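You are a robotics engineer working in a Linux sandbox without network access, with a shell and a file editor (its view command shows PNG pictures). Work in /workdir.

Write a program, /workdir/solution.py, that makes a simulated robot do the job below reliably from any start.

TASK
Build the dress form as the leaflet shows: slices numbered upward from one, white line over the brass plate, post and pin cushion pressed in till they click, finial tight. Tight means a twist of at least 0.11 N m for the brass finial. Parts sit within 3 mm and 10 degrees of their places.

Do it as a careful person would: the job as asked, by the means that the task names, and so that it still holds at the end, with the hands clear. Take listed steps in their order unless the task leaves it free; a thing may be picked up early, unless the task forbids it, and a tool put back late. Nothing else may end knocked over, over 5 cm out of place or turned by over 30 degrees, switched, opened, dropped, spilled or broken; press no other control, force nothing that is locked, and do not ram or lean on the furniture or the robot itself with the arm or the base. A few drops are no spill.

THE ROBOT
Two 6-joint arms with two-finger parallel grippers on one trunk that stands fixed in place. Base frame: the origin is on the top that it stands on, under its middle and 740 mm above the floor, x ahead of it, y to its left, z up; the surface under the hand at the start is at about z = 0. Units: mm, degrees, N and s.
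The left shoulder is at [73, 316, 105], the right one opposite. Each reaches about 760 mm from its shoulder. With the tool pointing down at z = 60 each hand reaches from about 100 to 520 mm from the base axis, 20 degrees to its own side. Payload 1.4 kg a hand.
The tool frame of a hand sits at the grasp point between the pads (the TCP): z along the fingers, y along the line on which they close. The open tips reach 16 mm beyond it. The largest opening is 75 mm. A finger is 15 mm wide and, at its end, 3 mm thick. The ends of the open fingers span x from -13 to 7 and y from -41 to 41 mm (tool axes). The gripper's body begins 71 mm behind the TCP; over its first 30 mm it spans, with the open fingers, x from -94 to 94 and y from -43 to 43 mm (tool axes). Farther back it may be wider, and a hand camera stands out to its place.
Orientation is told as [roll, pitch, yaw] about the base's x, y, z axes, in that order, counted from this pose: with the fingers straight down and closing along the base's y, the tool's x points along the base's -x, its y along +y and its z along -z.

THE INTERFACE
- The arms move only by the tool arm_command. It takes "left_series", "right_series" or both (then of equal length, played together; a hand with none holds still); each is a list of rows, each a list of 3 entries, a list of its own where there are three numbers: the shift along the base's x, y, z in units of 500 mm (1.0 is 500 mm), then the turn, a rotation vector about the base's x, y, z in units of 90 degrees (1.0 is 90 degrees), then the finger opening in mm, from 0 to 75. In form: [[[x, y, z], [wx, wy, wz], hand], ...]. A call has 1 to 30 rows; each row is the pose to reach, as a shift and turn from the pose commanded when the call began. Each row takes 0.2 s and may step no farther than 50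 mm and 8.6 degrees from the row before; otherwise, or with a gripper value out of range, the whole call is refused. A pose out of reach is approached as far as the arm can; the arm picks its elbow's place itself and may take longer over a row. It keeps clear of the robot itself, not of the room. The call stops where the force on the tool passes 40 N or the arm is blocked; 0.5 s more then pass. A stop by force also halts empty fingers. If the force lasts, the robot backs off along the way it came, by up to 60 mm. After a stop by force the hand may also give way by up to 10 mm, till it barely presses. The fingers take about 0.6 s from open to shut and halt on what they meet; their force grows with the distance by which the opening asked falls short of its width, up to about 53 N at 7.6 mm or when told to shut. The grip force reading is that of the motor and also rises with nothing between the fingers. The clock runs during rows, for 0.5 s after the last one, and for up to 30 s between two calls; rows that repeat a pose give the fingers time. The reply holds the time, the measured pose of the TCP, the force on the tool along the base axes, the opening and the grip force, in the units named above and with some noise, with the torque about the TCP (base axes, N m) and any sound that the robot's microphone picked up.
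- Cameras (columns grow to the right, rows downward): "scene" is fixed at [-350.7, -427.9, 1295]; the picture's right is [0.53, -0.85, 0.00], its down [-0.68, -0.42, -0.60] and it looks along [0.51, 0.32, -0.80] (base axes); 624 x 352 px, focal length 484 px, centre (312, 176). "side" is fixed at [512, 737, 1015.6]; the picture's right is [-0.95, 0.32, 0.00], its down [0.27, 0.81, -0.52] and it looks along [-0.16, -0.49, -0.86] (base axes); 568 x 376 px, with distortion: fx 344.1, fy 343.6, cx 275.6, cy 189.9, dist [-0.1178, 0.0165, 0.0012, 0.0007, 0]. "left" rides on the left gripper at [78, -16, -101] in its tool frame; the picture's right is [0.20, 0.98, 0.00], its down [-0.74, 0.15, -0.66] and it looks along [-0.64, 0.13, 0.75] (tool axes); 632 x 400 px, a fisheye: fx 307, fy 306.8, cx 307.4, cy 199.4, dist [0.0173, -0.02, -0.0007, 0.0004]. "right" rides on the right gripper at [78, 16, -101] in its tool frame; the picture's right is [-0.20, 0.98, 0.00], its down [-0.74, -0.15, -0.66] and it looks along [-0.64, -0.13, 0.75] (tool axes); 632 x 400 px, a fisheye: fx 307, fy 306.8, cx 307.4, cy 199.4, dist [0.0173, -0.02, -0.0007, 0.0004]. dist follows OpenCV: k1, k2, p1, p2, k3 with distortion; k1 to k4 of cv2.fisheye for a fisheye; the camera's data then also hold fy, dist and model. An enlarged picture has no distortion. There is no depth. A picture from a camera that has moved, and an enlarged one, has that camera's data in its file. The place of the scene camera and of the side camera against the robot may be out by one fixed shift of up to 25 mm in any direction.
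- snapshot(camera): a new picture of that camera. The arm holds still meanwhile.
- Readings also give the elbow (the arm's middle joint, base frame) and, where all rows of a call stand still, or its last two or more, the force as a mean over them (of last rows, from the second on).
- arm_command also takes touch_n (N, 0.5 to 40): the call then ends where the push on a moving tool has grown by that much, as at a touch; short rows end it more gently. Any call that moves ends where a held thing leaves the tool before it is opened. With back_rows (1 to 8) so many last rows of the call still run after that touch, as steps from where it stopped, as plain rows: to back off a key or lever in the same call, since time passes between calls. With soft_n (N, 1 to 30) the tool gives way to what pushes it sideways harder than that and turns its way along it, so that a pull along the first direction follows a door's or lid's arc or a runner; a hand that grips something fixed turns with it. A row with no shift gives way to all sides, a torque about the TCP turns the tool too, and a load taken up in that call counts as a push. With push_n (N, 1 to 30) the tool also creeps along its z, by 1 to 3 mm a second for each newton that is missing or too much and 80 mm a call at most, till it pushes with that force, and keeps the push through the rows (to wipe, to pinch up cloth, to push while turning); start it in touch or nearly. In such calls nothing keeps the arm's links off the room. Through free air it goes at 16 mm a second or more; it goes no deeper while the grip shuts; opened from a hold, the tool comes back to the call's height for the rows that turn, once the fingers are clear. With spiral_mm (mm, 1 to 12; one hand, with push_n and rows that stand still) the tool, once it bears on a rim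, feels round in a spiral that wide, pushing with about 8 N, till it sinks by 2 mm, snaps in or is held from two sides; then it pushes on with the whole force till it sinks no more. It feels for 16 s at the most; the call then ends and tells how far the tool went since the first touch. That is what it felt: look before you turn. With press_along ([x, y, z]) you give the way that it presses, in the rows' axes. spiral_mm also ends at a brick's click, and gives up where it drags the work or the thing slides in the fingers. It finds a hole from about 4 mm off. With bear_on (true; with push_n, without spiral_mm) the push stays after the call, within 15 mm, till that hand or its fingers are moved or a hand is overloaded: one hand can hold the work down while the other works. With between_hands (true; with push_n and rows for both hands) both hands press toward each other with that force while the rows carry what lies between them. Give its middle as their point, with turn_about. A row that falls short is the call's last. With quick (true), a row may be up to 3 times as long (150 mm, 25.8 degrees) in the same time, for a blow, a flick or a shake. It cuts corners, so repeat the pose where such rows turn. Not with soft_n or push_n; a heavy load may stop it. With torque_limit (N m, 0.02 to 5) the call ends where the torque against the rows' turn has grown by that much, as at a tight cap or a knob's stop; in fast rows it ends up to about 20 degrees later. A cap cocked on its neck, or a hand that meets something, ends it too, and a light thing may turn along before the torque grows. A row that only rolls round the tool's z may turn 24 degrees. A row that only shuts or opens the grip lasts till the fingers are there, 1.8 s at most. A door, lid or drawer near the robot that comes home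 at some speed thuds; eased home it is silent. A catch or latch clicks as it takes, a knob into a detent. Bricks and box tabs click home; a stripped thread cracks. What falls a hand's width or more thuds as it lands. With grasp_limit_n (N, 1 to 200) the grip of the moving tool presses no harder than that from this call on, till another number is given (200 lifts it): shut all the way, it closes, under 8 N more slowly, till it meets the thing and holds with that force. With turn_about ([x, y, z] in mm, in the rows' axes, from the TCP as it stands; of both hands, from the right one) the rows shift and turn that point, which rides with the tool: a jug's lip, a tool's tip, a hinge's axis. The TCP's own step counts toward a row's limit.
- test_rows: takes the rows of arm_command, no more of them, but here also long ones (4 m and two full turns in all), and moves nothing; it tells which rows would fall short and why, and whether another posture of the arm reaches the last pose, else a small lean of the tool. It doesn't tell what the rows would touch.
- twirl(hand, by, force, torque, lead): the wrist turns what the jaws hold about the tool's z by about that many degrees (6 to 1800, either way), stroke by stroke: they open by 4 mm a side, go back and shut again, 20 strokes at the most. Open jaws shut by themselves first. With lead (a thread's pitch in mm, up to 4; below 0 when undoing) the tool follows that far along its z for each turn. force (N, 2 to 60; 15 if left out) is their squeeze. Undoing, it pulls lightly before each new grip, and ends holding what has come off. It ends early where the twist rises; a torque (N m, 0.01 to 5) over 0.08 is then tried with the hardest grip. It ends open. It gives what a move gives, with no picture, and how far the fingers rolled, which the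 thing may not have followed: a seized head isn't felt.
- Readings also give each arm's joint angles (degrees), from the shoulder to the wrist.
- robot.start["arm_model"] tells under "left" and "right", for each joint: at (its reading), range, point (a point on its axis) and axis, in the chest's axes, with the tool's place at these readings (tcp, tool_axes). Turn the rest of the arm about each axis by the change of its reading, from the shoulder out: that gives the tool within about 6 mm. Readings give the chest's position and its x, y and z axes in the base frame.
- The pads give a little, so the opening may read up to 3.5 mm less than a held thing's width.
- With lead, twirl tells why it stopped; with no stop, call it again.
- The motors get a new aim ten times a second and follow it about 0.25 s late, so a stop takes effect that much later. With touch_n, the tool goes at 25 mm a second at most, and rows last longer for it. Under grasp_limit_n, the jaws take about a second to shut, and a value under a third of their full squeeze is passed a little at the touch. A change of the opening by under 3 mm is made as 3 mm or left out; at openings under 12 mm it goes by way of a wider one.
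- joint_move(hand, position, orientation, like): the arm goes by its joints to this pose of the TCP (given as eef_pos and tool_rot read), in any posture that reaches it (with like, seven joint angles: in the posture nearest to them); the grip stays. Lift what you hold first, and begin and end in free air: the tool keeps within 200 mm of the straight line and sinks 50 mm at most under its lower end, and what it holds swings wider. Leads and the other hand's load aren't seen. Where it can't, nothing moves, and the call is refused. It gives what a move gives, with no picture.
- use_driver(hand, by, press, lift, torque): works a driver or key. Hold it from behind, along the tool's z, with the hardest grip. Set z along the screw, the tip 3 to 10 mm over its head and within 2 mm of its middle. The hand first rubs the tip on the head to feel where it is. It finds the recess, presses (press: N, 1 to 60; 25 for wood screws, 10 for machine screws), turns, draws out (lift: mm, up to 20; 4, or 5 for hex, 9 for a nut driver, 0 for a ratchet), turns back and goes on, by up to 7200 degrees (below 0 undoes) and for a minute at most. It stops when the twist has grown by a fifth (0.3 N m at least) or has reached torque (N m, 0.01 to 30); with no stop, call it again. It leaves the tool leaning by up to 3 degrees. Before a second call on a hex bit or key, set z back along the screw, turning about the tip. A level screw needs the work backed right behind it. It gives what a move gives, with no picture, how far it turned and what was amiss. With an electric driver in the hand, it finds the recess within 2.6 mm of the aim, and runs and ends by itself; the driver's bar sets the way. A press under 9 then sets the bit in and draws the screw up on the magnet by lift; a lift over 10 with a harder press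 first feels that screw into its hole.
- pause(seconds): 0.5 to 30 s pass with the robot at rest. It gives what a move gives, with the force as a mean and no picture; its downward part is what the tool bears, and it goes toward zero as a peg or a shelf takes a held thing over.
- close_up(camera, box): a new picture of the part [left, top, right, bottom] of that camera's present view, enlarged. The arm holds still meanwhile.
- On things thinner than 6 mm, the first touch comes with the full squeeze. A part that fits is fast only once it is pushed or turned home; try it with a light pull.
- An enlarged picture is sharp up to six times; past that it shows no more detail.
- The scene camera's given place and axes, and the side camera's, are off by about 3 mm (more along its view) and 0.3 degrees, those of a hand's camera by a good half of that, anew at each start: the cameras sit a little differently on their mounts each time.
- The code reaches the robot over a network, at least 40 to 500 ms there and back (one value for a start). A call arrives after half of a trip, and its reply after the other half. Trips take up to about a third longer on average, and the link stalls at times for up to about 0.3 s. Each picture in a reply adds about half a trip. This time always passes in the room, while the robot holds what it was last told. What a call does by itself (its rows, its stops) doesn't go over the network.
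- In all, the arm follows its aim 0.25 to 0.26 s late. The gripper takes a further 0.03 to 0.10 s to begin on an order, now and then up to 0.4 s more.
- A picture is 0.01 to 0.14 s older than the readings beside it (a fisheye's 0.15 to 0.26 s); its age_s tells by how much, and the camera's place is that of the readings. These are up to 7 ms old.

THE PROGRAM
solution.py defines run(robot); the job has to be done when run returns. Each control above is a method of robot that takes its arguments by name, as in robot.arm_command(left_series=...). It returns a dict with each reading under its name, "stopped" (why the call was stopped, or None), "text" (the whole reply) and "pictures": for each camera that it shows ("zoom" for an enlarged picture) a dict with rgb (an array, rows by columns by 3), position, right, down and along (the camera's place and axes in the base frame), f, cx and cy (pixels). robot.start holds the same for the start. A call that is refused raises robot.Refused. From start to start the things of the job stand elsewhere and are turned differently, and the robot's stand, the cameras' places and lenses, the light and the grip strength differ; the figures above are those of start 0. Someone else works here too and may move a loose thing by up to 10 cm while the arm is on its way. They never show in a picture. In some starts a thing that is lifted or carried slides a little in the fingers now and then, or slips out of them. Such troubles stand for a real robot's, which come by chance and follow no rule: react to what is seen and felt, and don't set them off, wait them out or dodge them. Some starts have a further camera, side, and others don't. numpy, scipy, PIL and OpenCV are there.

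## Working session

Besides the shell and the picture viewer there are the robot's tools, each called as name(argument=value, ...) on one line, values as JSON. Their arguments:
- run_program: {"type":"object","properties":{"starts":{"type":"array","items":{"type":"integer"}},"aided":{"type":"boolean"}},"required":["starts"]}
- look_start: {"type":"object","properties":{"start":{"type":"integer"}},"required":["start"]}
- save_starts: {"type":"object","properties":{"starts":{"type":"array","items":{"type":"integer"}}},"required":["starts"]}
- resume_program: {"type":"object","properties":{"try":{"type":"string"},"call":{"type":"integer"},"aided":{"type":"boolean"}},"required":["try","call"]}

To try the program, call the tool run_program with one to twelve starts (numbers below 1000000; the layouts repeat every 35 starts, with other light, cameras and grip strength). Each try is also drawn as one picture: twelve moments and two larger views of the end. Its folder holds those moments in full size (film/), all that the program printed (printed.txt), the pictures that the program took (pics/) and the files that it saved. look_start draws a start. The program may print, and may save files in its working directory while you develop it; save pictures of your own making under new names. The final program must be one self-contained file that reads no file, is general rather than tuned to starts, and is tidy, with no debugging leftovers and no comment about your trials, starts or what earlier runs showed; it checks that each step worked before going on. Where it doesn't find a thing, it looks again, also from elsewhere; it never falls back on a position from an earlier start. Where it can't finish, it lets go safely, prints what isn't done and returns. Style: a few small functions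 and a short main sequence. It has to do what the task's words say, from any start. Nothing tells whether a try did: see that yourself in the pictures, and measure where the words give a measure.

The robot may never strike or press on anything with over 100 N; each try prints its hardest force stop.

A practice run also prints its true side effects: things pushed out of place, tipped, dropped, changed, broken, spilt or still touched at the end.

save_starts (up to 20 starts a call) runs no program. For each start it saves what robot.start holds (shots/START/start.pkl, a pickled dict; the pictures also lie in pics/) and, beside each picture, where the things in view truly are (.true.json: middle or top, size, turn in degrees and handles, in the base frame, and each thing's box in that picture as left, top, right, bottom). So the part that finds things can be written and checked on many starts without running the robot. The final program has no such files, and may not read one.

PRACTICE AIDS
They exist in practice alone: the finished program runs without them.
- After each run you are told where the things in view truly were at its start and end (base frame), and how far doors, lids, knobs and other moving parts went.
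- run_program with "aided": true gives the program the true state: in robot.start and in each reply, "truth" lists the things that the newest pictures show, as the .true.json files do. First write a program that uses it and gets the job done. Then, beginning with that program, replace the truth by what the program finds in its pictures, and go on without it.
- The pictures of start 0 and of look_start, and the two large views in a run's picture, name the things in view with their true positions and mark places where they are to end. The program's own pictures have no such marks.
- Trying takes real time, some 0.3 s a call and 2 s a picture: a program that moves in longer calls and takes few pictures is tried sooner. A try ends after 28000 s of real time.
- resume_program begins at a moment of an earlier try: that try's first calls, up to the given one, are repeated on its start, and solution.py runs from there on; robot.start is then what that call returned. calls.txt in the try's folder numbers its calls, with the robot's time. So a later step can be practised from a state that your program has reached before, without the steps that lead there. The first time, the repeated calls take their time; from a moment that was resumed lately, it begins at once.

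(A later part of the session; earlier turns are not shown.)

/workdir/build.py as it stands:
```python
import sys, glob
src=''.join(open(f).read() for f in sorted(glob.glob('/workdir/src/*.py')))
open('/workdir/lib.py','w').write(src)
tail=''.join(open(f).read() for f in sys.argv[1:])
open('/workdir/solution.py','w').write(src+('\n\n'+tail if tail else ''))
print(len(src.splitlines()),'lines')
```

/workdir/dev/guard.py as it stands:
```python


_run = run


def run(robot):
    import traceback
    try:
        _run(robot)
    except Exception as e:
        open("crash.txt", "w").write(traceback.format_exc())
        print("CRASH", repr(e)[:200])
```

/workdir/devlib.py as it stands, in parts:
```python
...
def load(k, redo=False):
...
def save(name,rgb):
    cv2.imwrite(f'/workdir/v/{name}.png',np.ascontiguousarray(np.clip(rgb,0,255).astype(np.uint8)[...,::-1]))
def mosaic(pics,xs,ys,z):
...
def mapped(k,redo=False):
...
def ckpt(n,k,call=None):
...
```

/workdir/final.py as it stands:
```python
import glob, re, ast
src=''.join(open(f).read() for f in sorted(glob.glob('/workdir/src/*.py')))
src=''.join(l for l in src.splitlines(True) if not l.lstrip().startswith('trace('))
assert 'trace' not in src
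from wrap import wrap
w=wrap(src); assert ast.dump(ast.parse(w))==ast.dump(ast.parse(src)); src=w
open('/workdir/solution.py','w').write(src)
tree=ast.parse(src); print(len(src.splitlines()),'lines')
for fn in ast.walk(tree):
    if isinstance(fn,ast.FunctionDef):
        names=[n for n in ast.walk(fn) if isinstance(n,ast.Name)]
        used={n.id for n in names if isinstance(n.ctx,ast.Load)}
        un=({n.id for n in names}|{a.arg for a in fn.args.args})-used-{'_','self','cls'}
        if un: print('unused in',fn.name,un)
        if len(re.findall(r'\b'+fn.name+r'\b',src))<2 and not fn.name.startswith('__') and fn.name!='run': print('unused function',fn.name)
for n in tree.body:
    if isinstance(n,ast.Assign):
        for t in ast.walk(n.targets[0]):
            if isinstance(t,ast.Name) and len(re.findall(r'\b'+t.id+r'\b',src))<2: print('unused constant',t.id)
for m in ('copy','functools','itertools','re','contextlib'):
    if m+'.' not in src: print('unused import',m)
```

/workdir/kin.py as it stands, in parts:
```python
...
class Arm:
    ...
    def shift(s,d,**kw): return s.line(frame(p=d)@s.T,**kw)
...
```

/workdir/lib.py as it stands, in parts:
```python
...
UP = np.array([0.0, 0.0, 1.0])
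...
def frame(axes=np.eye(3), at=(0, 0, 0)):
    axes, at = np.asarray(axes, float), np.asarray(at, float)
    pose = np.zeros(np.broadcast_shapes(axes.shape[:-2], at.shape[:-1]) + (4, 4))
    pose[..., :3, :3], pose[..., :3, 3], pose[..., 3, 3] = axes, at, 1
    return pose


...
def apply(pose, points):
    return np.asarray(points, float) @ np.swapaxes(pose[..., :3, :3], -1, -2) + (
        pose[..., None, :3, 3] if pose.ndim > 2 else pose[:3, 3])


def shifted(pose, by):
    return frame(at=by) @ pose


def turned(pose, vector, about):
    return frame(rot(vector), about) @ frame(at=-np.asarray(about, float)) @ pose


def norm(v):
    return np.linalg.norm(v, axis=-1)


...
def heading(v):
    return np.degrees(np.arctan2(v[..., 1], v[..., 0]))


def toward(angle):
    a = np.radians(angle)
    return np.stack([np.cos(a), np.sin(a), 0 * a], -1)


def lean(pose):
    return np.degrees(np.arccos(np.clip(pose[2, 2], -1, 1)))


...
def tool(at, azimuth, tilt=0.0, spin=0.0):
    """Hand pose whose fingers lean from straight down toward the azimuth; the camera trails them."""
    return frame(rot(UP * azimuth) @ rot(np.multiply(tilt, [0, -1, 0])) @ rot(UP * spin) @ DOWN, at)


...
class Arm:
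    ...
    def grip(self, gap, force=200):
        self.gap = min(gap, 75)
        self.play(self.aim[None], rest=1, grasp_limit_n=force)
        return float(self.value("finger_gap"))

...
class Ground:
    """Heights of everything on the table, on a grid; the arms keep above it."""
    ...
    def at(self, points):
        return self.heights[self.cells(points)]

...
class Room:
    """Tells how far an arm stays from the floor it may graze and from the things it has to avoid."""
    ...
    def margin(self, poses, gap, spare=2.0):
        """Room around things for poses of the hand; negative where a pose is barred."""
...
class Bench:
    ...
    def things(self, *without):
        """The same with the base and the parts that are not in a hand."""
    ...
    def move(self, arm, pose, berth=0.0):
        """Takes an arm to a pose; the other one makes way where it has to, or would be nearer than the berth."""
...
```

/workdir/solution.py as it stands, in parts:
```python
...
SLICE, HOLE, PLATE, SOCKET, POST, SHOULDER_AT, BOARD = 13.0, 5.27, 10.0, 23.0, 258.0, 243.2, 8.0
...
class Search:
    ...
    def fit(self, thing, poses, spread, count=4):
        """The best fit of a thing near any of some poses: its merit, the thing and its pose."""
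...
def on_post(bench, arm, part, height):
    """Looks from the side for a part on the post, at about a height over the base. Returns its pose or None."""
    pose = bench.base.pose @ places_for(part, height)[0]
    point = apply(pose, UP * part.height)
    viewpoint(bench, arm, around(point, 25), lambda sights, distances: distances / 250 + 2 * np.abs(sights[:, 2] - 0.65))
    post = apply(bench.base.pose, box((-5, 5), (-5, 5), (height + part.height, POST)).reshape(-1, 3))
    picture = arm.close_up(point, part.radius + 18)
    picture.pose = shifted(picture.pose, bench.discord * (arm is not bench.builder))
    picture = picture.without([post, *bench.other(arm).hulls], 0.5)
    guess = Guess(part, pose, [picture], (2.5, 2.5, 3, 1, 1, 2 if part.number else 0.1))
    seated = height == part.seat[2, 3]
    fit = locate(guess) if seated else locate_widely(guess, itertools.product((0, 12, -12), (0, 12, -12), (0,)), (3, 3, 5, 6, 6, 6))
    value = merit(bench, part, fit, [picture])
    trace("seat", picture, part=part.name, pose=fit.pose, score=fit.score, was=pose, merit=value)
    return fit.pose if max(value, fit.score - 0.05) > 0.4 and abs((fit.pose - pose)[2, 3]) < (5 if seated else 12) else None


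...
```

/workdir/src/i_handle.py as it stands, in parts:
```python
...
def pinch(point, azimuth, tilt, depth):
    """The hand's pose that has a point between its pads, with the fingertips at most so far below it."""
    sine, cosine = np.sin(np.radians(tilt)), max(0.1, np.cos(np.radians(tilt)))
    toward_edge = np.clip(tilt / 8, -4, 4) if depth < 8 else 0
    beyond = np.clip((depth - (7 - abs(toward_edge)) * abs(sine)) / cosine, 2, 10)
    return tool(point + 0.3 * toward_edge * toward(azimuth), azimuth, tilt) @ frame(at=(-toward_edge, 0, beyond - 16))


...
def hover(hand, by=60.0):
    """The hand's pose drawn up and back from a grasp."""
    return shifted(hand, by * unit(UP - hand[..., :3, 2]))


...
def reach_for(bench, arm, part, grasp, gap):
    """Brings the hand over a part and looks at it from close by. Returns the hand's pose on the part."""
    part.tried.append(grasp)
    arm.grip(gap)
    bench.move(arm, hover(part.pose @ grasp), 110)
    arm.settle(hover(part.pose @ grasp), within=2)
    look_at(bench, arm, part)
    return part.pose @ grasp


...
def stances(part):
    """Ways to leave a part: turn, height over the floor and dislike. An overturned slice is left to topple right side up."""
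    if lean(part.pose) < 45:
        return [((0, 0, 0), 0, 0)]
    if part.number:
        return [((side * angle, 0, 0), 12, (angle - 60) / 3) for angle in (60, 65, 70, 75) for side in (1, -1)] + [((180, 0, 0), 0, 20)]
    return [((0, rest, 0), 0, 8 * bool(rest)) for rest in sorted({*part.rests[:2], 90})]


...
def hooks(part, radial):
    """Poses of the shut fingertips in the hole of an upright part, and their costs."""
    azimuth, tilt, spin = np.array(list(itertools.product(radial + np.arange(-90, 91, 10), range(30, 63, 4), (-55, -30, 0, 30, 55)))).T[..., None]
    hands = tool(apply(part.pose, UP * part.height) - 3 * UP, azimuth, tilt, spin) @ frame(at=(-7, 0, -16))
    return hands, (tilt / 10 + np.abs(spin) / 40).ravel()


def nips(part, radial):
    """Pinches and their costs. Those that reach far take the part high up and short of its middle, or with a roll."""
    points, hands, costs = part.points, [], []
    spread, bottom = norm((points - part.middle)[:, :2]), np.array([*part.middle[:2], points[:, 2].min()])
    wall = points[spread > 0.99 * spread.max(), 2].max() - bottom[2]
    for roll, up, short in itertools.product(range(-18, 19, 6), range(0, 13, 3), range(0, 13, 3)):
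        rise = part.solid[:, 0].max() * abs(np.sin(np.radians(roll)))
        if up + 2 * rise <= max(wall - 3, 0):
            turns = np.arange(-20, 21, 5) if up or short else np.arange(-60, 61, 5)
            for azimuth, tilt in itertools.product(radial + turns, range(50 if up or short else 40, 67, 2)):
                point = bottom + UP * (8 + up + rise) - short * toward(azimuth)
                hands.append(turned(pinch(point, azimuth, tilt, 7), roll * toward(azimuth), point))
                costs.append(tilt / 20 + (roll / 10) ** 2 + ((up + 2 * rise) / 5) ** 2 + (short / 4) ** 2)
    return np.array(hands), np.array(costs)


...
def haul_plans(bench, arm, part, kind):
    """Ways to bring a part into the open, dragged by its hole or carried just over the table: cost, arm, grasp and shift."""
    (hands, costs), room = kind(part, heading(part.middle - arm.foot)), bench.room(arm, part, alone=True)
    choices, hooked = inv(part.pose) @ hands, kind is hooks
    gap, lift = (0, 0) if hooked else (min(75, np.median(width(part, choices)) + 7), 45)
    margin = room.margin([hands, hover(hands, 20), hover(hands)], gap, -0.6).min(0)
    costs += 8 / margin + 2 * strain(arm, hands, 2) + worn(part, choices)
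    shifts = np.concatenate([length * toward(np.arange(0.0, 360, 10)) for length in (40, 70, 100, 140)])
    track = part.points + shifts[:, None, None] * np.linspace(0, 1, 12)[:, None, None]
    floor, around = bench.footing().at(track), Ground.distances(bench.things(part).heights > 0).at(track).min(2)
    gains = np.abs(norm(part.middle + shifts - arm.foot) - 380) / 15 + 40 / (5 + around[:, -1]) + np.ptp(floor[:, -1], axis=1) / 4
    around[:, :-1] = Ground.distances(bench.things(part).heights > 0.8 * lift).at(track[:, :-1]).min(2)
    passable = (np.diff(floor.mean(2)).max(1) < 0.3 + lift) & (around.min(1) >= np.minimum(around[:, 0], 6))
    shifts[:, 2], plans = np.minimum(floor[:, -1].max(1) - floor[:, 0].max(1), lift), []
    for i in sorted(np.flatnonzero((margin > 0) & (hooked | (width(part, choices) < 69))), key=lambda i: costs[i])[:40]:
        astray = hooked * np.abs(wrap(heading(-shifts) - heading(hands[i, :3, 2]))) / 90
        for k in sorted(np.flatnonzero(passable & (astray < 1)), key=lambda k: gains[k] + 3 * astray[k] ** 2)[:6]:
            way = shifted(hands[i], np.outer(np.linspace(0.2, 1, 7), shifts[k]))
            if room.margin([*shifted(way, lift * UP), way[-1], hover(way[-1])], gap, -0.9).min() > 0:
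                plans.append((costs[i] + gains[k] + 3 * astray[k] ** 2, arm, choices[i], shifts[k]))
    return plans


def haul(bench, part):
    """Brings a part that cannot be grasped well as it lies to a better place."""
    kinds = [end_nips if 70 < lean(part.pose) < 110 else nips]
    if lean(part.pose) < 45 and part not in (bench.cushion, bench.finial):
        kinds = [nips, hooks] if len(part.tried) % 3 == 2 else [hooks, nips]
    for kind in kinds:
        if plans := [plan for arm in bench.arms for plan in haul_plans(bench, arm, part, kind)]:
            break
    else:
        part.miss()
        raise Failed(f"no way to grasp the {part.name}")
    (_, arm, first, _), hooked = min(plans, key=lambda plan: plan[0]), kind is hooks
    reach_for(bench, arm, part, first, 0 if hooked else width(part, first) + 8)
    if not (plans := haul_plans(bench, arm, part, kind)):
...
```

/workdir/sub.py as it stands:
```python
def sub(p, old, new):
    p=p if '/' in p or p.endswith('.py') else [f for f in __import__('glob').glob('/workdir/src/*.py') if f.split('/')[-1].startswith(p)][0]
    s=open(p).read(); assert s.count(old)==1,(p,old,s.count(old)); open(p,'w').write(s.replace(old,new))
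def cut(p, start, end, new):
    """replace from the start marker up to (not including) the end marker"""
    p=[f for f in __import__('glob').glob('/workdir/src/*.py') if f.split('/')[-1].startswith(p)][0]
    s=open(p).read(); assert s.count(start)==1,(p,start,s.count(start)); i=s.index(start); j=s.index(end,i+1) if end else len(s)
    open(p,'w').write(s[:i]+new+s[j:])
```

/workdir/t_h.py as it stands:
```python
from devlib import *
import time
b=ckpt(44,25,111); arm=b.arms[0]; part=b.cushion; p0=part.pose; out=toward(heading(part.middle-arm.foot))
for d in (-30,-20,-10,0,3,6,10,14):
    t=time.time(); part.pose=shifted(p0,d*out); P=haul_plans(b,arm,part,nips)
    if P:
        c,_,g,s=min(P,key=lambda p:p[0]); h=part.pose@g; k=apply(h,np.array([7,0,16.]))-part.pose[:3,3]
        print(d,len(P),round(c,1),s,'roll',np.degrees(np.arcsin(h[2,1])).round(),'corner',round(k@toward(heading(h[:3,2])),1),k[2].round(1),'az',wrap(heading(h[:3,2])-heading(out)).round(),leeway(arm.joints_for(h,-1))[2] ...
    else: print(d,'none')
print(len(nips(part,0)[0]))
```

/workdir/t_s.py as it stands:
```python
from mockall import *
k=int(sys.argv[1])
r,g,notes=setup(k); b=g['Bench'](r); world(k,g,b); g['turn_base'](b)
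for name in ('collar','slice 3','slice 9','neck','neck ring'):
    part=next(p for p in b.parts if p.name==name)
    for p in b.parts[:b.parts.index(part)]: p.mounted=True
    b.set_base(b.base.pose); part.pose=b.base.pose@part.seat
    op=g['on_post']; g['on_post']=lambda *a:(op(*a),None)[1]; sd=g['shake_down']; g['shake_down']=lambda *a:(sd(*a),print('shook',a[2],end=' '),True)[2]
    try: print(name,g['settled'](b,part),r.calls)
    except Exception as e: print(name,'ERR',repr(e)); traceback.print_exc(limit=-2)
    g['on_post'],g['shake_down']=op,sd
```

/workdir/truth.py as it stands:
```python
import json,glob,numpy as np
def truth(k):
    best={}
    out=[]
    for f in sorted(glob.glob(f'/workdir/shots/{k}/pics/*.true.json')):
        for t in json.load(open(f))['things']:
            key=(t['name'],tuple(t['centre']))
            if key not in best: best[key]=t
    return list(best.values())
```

```bash
cd /workdir && export OMP_NUM_THREADS=1 OPENBLAS_NUM_THREADS=1 && cat > t_reach.py <<'EOF'
from devlib import *
b=ckpt(44,25,111); arm=b.arms[0]; part=b.cushion; rad=heading(part.middle-arm.foot)
rooms={'bare':Room(arm,Ground(),Ground()),'board':Room(arm,b.floor,Ground()),'all':b.room(arm,part,alone=True)}
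for roll,up in ((0,0),(0,12),(-6,9),(-12,6),(-18,0),(-18,3),(-24,0)):
    out=[]
    for n,room in rooms.items():
        ways=np.array(list(itertools.product(np.arange(670,740,2.0),range(-15,21,5),range(52,70,1))))
        pts=arm.foot+ways[:,:1]*toward(rad)+UP*(8+up+18*abs(np.sin(np.radians(roll))))
        H={(a,t):turned(pinch(np.zeros(3),rad+a,t,7),roll*toward(rad+a),np.zeros(3)) for a in range(-15,21,5) for t in range(52,70)}
        h=shifted(np.array([H[int(a),int(t)] for _,a,t in ways]),pts)
        ok=room.margin(h,44,-0.6)>0
        out.append((n,ways[ok][-1]))
    print(roll,up,out)
EOF
python3 t_reach.py
```

```text
Traceback (most recent call last):
  File "/workdir/t_reach.py", line 12, in <module>
    out.append((n,ways[ok][-1]))
                  ~~~~~~~~^^^^
IndexError: index -1 is out of bounds for axis 0 with size 0
```

```bash
cd /workdir && export OMP_NUM_THREADS=1 OPENBLAS_NUM_THREADS=1 && sed -i 's/np.arange(670,740,2.0)/np.arange(650,740,2.0)/; s/ways\[ok\]\[-1\]/ways[ok][-1:]/' t_reach.py && python3 t_reach.py
```

```text
0 0 [('bare', array([[692.,   5.,  54.]])), ('board', array([], shape=(0, 3), dtype=float64)), ('all', array([], shape=(0, 3), dtype=float64))]
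0 12 [('bare', array([[704.,   5.,  58.]])), ('board', array([[694.,   0.,  55.]])), ('all', array([[694.,   0.,  55.]]))]
-6 9 [('bare', array([[706.,   5.,  58.]])), ('board', array([[694.,  15.,  55.]])), ('all', array([[694.,  15.,  55.]]))]
-12 6 [('bare', array([[708.,  15.,  58.]])), ('board', array([[698.,  20.,  55.]])), ('all', array([[698.,  20.,  55.]]))]
-18 0 [('bare', array([[712.,  20.,  57.]])), ('board', array([[702.,  20.,  54.]])), ('all', array([[702.,  20.,  54.]]))]
-18 3 [('bare', array([[714.,  20.,  58.]])), ('board', array([[704.,  20.,  55.]])), ('all', array([[704.,  20.,  55.]]))]
-24 0 [('bare', array([[720.,  20.,  58.]])), ('board', array([[712.,  20.,  55.]])), ('all', array([[712.,  20.,  55.]]))]
```

```bash
cd /workdir && export OMP_NUM_THREADS=1 OPENBLAS_NUM_THREADS=1 && cat > e1.py <<'EOF'
from sub import *
sub('i_handle','range(0, 13, 3), range(0, 13, 3)):','range(0, 13, 3), range(0, 10, 3)):')
sub('i_handle','''    if lean(part.pose) < 45 and part not in (bench.cushion, bench.finial):
        kinds = [nips, hooks] if len(part.tried) % 3 == 2 else [hooks, nips]
''','''    if lean(part.pose) < 45:
        kinds = [nips, hooks] if domed != (len(part.tried) % 3 == 2) else [hooks, nips]
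''')
sub('i_handle','''    kinds = [end_nips if 70 < lean(part.pose) < 110 else nips]
''','''    kinds, domed = [end_nips if 70 < lean(part.pose) < 110 else nips], part in (bench.cushion, bench.finial)
''')
sub('i_handle','''    arm.grip(gap)
    bench.move(arm, hover(hand))
''','''    hand = shifted(hand, -7 * toward(heading(shift)) * (hooked and domed))
    arm.grip(gap)
    bench.move(arm, hover(hand))
''')
EOF
python3 e1.py; python3 build.py; sed -i 's/part,nips)/part,hooks)/; s/(-30,-20,-10,0,3,6,10,14)/(0,10,20,30)/' t_h.py; python3 t_h.py; cat > dev/r47.py <<'EOF'


STOP = "pin cushion"
_look_around, LOOKS = look_around, []


def look_around(bench, *a):
    LOOKS.append(1)
    if len(LOOKS) > 4:
        raise SystemError("enough")
    _look_around(bench, *a)


def take(*a):
    raise SystemError("would take it now")
EOF
python3 build.py dev/trace.py dev/full.py dev/r47.py dev/guard.py
```

```text
2668 lines
0 129 27.0 [-137.87  -24.31    0.  ] roll -44.0 corner -0.8 24.1 az 10.0 4.4 1s
10 61 27.7 [-137.87  -24.31    0.  ] roll 46.0 corner -0.9 24.1 az -30.0 2.6 1s
20 34 29.7 [-93.97 -34.2    0.  ] roll 46.0 corner -0.9 24.1 az -10.0 2.1 1s
30 none
8687
2668 lines
```

resume_program(try="044_start25", call=111)

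```text
start 25: the program ran to its end; ended at 506 s after 63 calls; force stops 0; side effects: none; picture: runs/047_start25/film.png
truly, at the start (base frame, mm): brass collar middle [458.0, 488.0, 5.0], turned 78.0 degrees; turned stem middle [181.0, 250.0, 17.0], turned 98.0 degrees; blue body slice middle [505.0, 12.0, 11.0], turned -125.0 degrees; pink body slice middle [195.0, 781.0, 11.0], turned 87.0 degrees; yellow body slice middle [149.0, 433.0, 7.0], turned 6.0 degrees; green body slice middle [367.0, 696.0, 15.0], turned 0.0 degrees; blue body slice middle [241.0, 929.0, 7.0], turned 134.0 degrees; pink body slice middle [349.0, 64.0, 15.0], turned -90.0 degrees; yellow body slice middle [482.0, 390.0, 7.0], turned 84.0 degrees; green body slice middle [367.0, 795.0, 15.0], turned 180.0 degrees; blue body slice middle [367.0, 180.0, 15.0], turned 0.0 degrees; pink body slice middle [113.0, 570.0, 7.0], turned -83.0 degrees; yellow body slice middle [262.0, 90.0, 15.0], turned -180.0 degrees; green body slice middle [213.0, 668.0, 15.0], turned -28.0 degrees; linen neck middle [293.0, 246.0, 17.0], turned 109.0 degrees; neck ring middle [292.0, 757.0, 12.0], turned -154.0 degrees
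truly, at the end (base frame, mm): brass collar middle [458.0, 488.0, 5.0], turned 78.0 degrees; turned stem middle [181.0, 250.0, 17.0], turned 98.0 degrees; blue body slice middle [505.0, 12.0, 11.0], turned -125.0 degrees; pink body slice middle [195.0, 781.0, 11.0], turned 87.0 degrees; yellow body slice middle [149.0, 433.0, 7.0], turned 6.0 degrees; green body slice middle [367.0, 696.0, 15.0], turned 0.0 degrees; blue body slice middle [241.0, 929.0, 7.0], turned 134.0 degrees; pink body slice middle [349.0, 64.0, 15.0], turned -90.0 degrees; yellow body slice middle [482.0, 390.0, 7.0], turned 84.0 degrees; green body slice middle [367.0, 795.0, 15.0], turned -180.0 degrees; blue body slice middle [367.0, 180.0, 15.0], turned 0.0 degrees; pink body slice middle [113.0, 570.0, 7.0], turned -83.0 degrees; yellow body slice middle [262.0, 90.0, 15.0], turned -180.0 degrees; green body slice middle [213.0, 668.0, 15.0], turned -28.0 degrees; linen neck middle [293.0, 246.0, 17.0], turned 109.0 degrees; neck ring middle [292.0, 757.0, 12.0], turned -154.0 degrees
CRASH SystemError('would take it now')
```

```bash
cd /workdir; grep -v around runs/047_start25/trace.txt | sed -E 's/ +/ /g' | cut -c1-190 | head -40
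```

```text
restored /workdir/runs/044_start25/ckpt_111_358.9.pkz after turn_base ()
== clear_way {'part': (), 'cpu': 1}
== checkpoint call 112 t=363.1 cpu=4 before after clear_way ()
== turn_base {'part': (), 'cpu': 4}
== checkpoint call 113 t=364.3 cpu=4 before after turn_base ()
== mount {'part': 'pin cushion', 'cpu': 4}
#0 look pin cushion score 0.75 at [477.1 881. 1.2] lean 1 moved [-2.2 2.4 1. ] [-1. 1.1 -0. ]
restage left t=385.3 [456.1 845.8 89.4] F[0.3 1.2 0.1] gap 0.0 part=pin cushion hooks to=[-137.9 -24.3 0. ] tilt=58.0 askew=-69.5 change=[0.4 1.5]
down left t=398.8 [476.2 875.9 40.9] F[ 0. 0.9 -0.6] gap 0.0 off=[2.6 1.5 3.7] corner=[ 9.5 2.9 28.2]
hooked left t=399.9 [477.5 874.8 41. ] F[0.1 0.8 0.2] gap 0.0 off=[3.9 0.5 3.8]
dragged left t=409.2 [333.4 847.3 32.1] F[-0.4 0.3 -0.2] gap 0.0 off=[-140.2 -27. -5.2]
found [380. 864. 0.] {'views': 4, 'unknown': []}
#5 look pin cushion score 0.78 at [464.4 880.3 2. ] lean 0 moved [-3.6 1.7 1.7] [-0.8 0.4 0. ]
restage left t=449.9 [450.2 845.2 72.7] F[ 0.5 0.1 -0.4] gap 47.9 part=pin cushion nips to=[ -24.3 -137.9 8. ] tilt=56.0 askew=-30.9 change=[0.2 1. ]
down left t=469.8 [458.1 873.7 27.8] F[-2.2 -3.9 0.6] gap 47.9 off=[-1.5 1.5 4.5] corner=[ 0.6 0.7 11.6]
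hooked left t=471.7 [458.3 876. 28.7] F[ 0.1 -0.8 2.1] gap 35.3 off=[-1.3 3.8 5.4]
dragged left t=483.2 [433.2 737. 30.9] F[-0.9 -0.9 2.6] gap 35.0 off=[ -26.4 -135.2 7.6]
found [447. 784. 0.] {'views': 4, 'unknown': []}
restage left t=505.8 [383.7 639.2 163.5] F[1.4 0.6 1. ] gap 74.9 part=pin cushion to=[310. 580. 8.] cost=5.2 lean=[1.8 0. ] tilt=[41.7 40. ]
```

```bash
cd /workdir && export OMP_NUM_THREADS=1 OPENBLAS_NUM_THREADS=1 && cat > e1.py <<'EOF'
from sub import *
sub('i_handle','-7 * toward(heading(shift))','-9 * toward(heading(shift))')
sub('i_handle','"""Poses of the shut fingertips in the hole of an upright part, and their costs."""','"""Poses of the shut fingertips in the hole or on the dome of an upright part, and their costs."""')
sub('i_handle','"""Ways to bring a part into the open, dragged by its hole or carried just over the table: cost, arm, grasp and shift."""','"""Ways to bring a part into the open, dragged or carried just over the table: cost, arm, grasp and shift."""')
EOF
python3 e1.py; python3 build.py; (timeout 400 python3 mockall.py 7 > /tmp/m7.txt 2>&1 &) ; cat > t_5.py <<'EOF'
from devlib import *
b,pics=mapped(5); F=pickle.load(open('data/found5.pkl','rb'))
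for p in b.parts+[b.base]: p.pose=F[p.name]
part=b.cushion; print(part.middle,[norm(part.middle-a.foot) for a in b.arms],[a.foot for a in b.arms],'\n',np.array(b.sheet).round())
for arm in b.arms:
    for kind in (nips,hooks):
        P=haul_plans(b,arm,part,kind); print(arm.name,kind.__name__,len(P),P and min(P,key=lambda p:p[0])[::3])
c=part.middle; xs=np.arange(c[0]+100,c[0]-300,-.7); ys=np.arange(c[1]+300,c[1]-300,-.7)
im=mosaic(pics,xs,ys,10); P=np.stack([*np.meshgrid(xs,ys,indexing='ij')],-1); h=b.things().at(P)
save('a',np.hstack([im,cv2.applyColorMap(np.clip(np.sqrt(h)*16,0,255).astype(np.uint8),cv2.COLORMAP_JET)[...,::-1]]))
EOF
python3 t_5.py
```

```text
2668 lines
[659.46 717.31  13.63] [np.float64(730.5366371063155), np.float64(1180.8716030150265)] [array([ 60., 300.,   0.]), array([  60., -300.,    0.])] 
 [[554. 238.  28.]
 [554. 264.  27.]
 [554. 290.  27.]
 ...
 [698. 596. 275.]
 [698. 622. 274.]
 [698. 648. 274.]]
left nips 0 []
left hooks 0 []
right nips 0 []
right hooks 0 []
```

View /workdir/v/a.png

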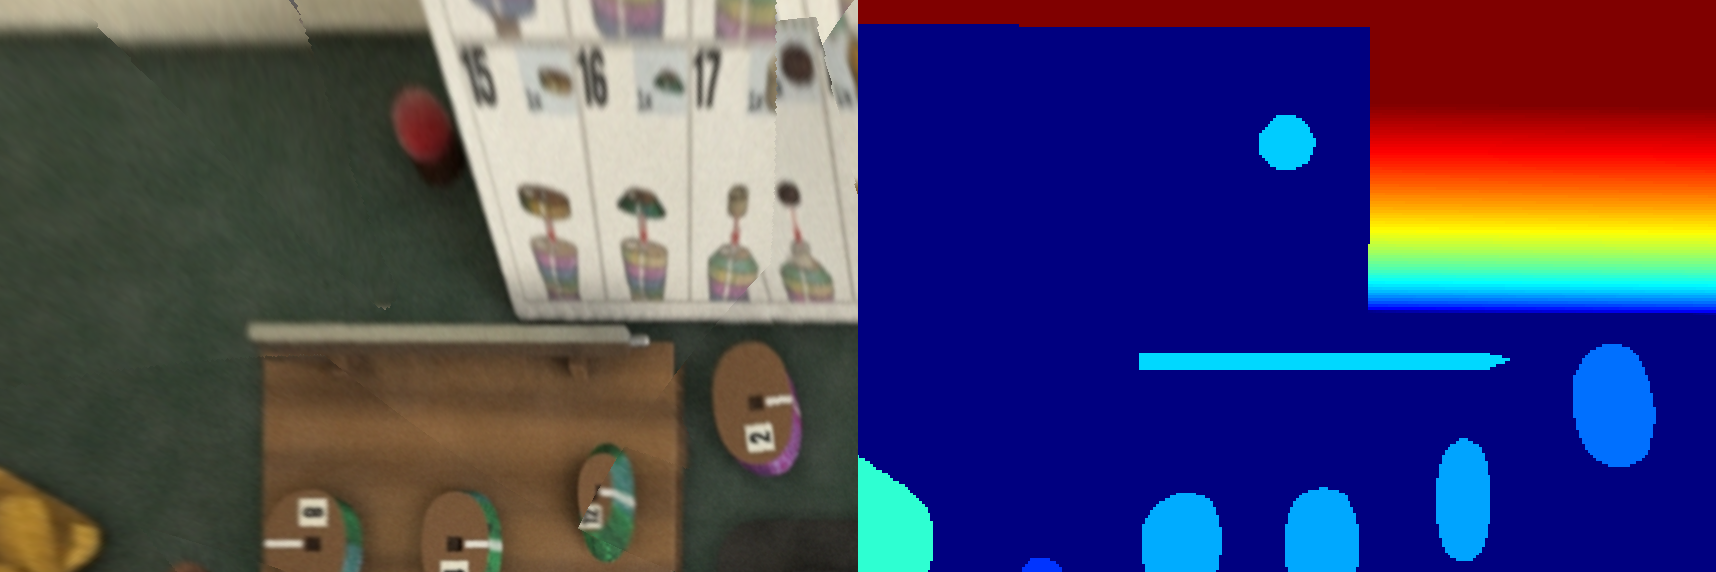

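```bash
cd /workdir && export OMP_NUM_THREADS=1 OPENBLAS_NUM_THREADS=1 && cat /tmp/m7.txt; cat > t_5.py <<'EOF'
from devlib import *
b,pics=mapped(5); F=pickle.load(open('data/found5.pkl','rb'))
for p in b.parts+[b.base]: p.pose=F[p.name]
part=b.cushion; arm=b.arms[0]; rad=heading(part.middle-arm.foot)
W=np.array(list(itertools.product(range(-40,21,3),range(54,90,2),range(-110,111,10))),float)
for name,room in (('all',b.room(arm,part,alone=True)),('nopost',b.room(arm,part,b.post,alone=True))):
  for off in (16,9,0):
    H=tool(apply(part.pose,UP*part.height)-3*UP+off*toward(rad),rad+W[:,:1],W[:,1:2],W[:,2:])@frame(at=(-7,0,-16))
    m=room.margin(H,0,-0.6); ok=m>0
    m2=room.margin([hover(H[ok],20),hover(H[ok])],0,-0.6).min(0) if ok.any() else []
    print(name,off,ok.sum(),m.max(),np.sum(np.array(m2)>0),[W[m==m.max()].min(0),W[m==m.max()].max(0)] if ok.any() else '')
EOF
python3 t_5.py
```

```text
all 16 0 -1.0 0 
all 9 0 -1.0 0 
all 0 1 1.5 1 [array([-22.,  70.,  90.]), array([-22.,  70.,  90.])]
nopost 16 0 -1.0 0 
nopost 9 0 -1.0 0 
nopost 0 4 4.0 4 [array([-25.,  68.,  90.]), array([-22.,  78., 100.])]
```

```bash
cd /workdir && export OMP_NUM_THREADS=1 OPENBLAS_NUM_THREADS=1 && timeout 400 python3 mockall.py 16; cat /tmp/m7.txt; cat >> final.py <<'EOF'
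import builtins, dis, types
g={}; code=compile(src,'solution.py','exec'); exec(code,g)
def walk(c):
    for i in dis.get_instructions(c):
        if i.opname=='LOAD_GLOBAL' and i.argval not in g and not hasattr(builtins,i.argval): print('UNDEFINED',i.argval,c.co_name)
    for k in c.co_consts:
        if isinstance(k,types.CodeType): walk(k)
walk(code)
EOF
python3 final.py; head -32 solution.py; grep -n "#" solution.py | grep -v "# ---" | cut -c1-150; grep -n -i "start [0-9]\|trial\|open(" solution.py
```

```text
16 calls 653 t131 restaged: ['s3', 'pin cushion nips', 'pin cushion', 'post', 's1', 's4', 's5', 's7', 's9', 's10'] costly: [('slice 11', np.float64(7.3))] ['The dress form is built.']
7 calls 652 t126 restaged: ['s2', 'pin cushion', 'post', 's1', 's4', 's5', 's6', 's7', 's9', 's10', 'neck ring hooks'] costly: [('slice 5', np.float64(8.3)), ('slice 11', np.float64(7.4)), ('slice 12', np.float64(10.2))] ['The dress form is built.']
2712 lines
unused in onto_pin {'bench'}
unused in into_socket {'bench'}
unused in onto_tip {'bench'}
"""Builds the dress form with the two arms and their hand cameras.

Lengths are in mm, angles in degrees, poses are 4 x 4 matrices in the base frame.
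"""
import contextlib
import copy
import functools
import itertools
import re
from dataclasses import dataclass, field, replace

import cv2
import numpy as np
from scipy import ndimage
from scipy.linalg import block_diag
from scipy.spatial.transform import Rotation

UP = np.array([0.0, 0.0, 1.0])
DOWN = np.diag([-1.0, 1.0, -1.0])


class Failed(Exception):
    """A step did not work."""


class Blocked(Failed):
    """An arm found no way to a pose."""


class Missing(Exception):
    """A part is not to be found."""

221:    play = 0.7                        # by how much it may disagree with other pictures (mm)
798:# azimuth, distance and height of the hand; its azimuth against that, tilt and spin
814:# A shape is a table of samples: point, tangent (zero on a smooth wall), the normals of the two faces
815:# that meet there, and 1 or -1 where the left side is known to be brighter or darker.
1027:# A part's origin is on its axis, in its bottom face; a slice's x runs along its white line.
1028:# The base's origin is on the socket's axis, on top of the plate; the brass plate lies toward its -x.
1035:NUMERALS = [  # the print on the labels, 16 x 16 dots each
1053:    shape: np.ndarray                 # edge samples
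1054:    solid: np.ndarray                 # points on its surface
1055:    waist: float = 0.0                # the height at which it is pinched
1056:    depth: float = 0.0                # how far the fingertips may reach below that
1057:    seat: np.ndarray = None           # its place in the base's frame
1060:    rests: tuple = (0,)               # the angles at which its axis can lean on a level floor
1061:    tints: tuple = ()                 # its brightness, redness and yellowness against the boards; last, those of its underside
1064:    former: np.ndarray = None         # while its pose is unknown: its last one, which the arms still avoid
1065:    hints: list = field(default_factory=list)      # and where it may be: chance, place and how far from it
1066:    tried: list = field(default_factory=list)      # the grasps by which it has been taken
1067:    missed: list = field(default_factory=list)     # the places where it turned out not to be
1218:        self.discord = np.zeros(3)    # from where the watching arm sees the form to where the building arm does
```

```bash
cd /workdir && export OMP_NUM_THREADS=1 OPENBLAS_NUM_THREADS=1 && cat > e1.py <<'EOF'
from sub import *
sub('j_job','''    return fit.pose if max(value, fit.score - 0.05) > 0.4 and''','''    enough = 0.46 if seated and height > SHOULDER_AT - 10 else 0.4
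    return fit.pose if max(value, fit.score - 0.05) > enough and''')
EOF
python3 e1.py; python3 build.py; timeout 250 python3 t_s.py 9 | tail -1; python3 final.py; cp solution.py /workdir/best_048.py
```

```text
2669 lines
shook 30 shook -30 shook 0 shook 40 shook -40 neck ring False 287
2713 lines
unused in onto_pin {'bench'}
unused in into_socket {'bench'}
unused in onto_tip {'bench'}
```

```bash
cd /workdir && cmp solution.py best_048.py && wc solution.py && python3 -c "import ast;ast.parse(open('solution.py').read())" && grep -n "trace\|open(" solution.py | head; ls
```

```text
  2713  16424 133989 solution.py
__pycache__
ba.py
best_048.py
build.py
data
dev
devlib.py
e1.py
final.py
fitm.py
kin.py
lib.py
meas.py
meas2.py
meas3.py
meas4.py
meas5.py
meas6.py
mock.py
mock2.py
mockall.py
mockdev.py
mockdrop.py
mont.py
pics
runs
sfm.py
shots
solution.py
src
start0
stats.py
sub.py
t1.py
t2.py
t3.py
t4.py
t5.py
t6.py
t7.py
t8.py
t9.py
t_5.py
t_ar.py
t_b.py
t_b2.py
t_bias.py
t_c2.py
t_cov.py
t_cu.py
t_db.py
t_ends.py
t_f.py
t_f2.py
t_fin.py
t_flip.py
t_g.py
t_h.py
t_held.py
t_in.py
t_keep.py
t_lf.py
t_lost.py
t_ls.py
t_ls2.py
t_ls3.py
t_ls4.py
t_m.py
t_m5.py
t_map.py
t_mem.py
t_nip.py
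t_o.py
t_pl.py
t_plan2.py
t_post.py
t_press.py
t_prof.py
t_reach.py
t_s.py
t_s12.py
t_s2.py
t_sb.py
t_side.py
t_sm.py
t_survey.py
t_tip.py
t_why.py
t_x.py
t_x2.py
t_z.py
tr.sh
truth.py
v
wrap.py
```

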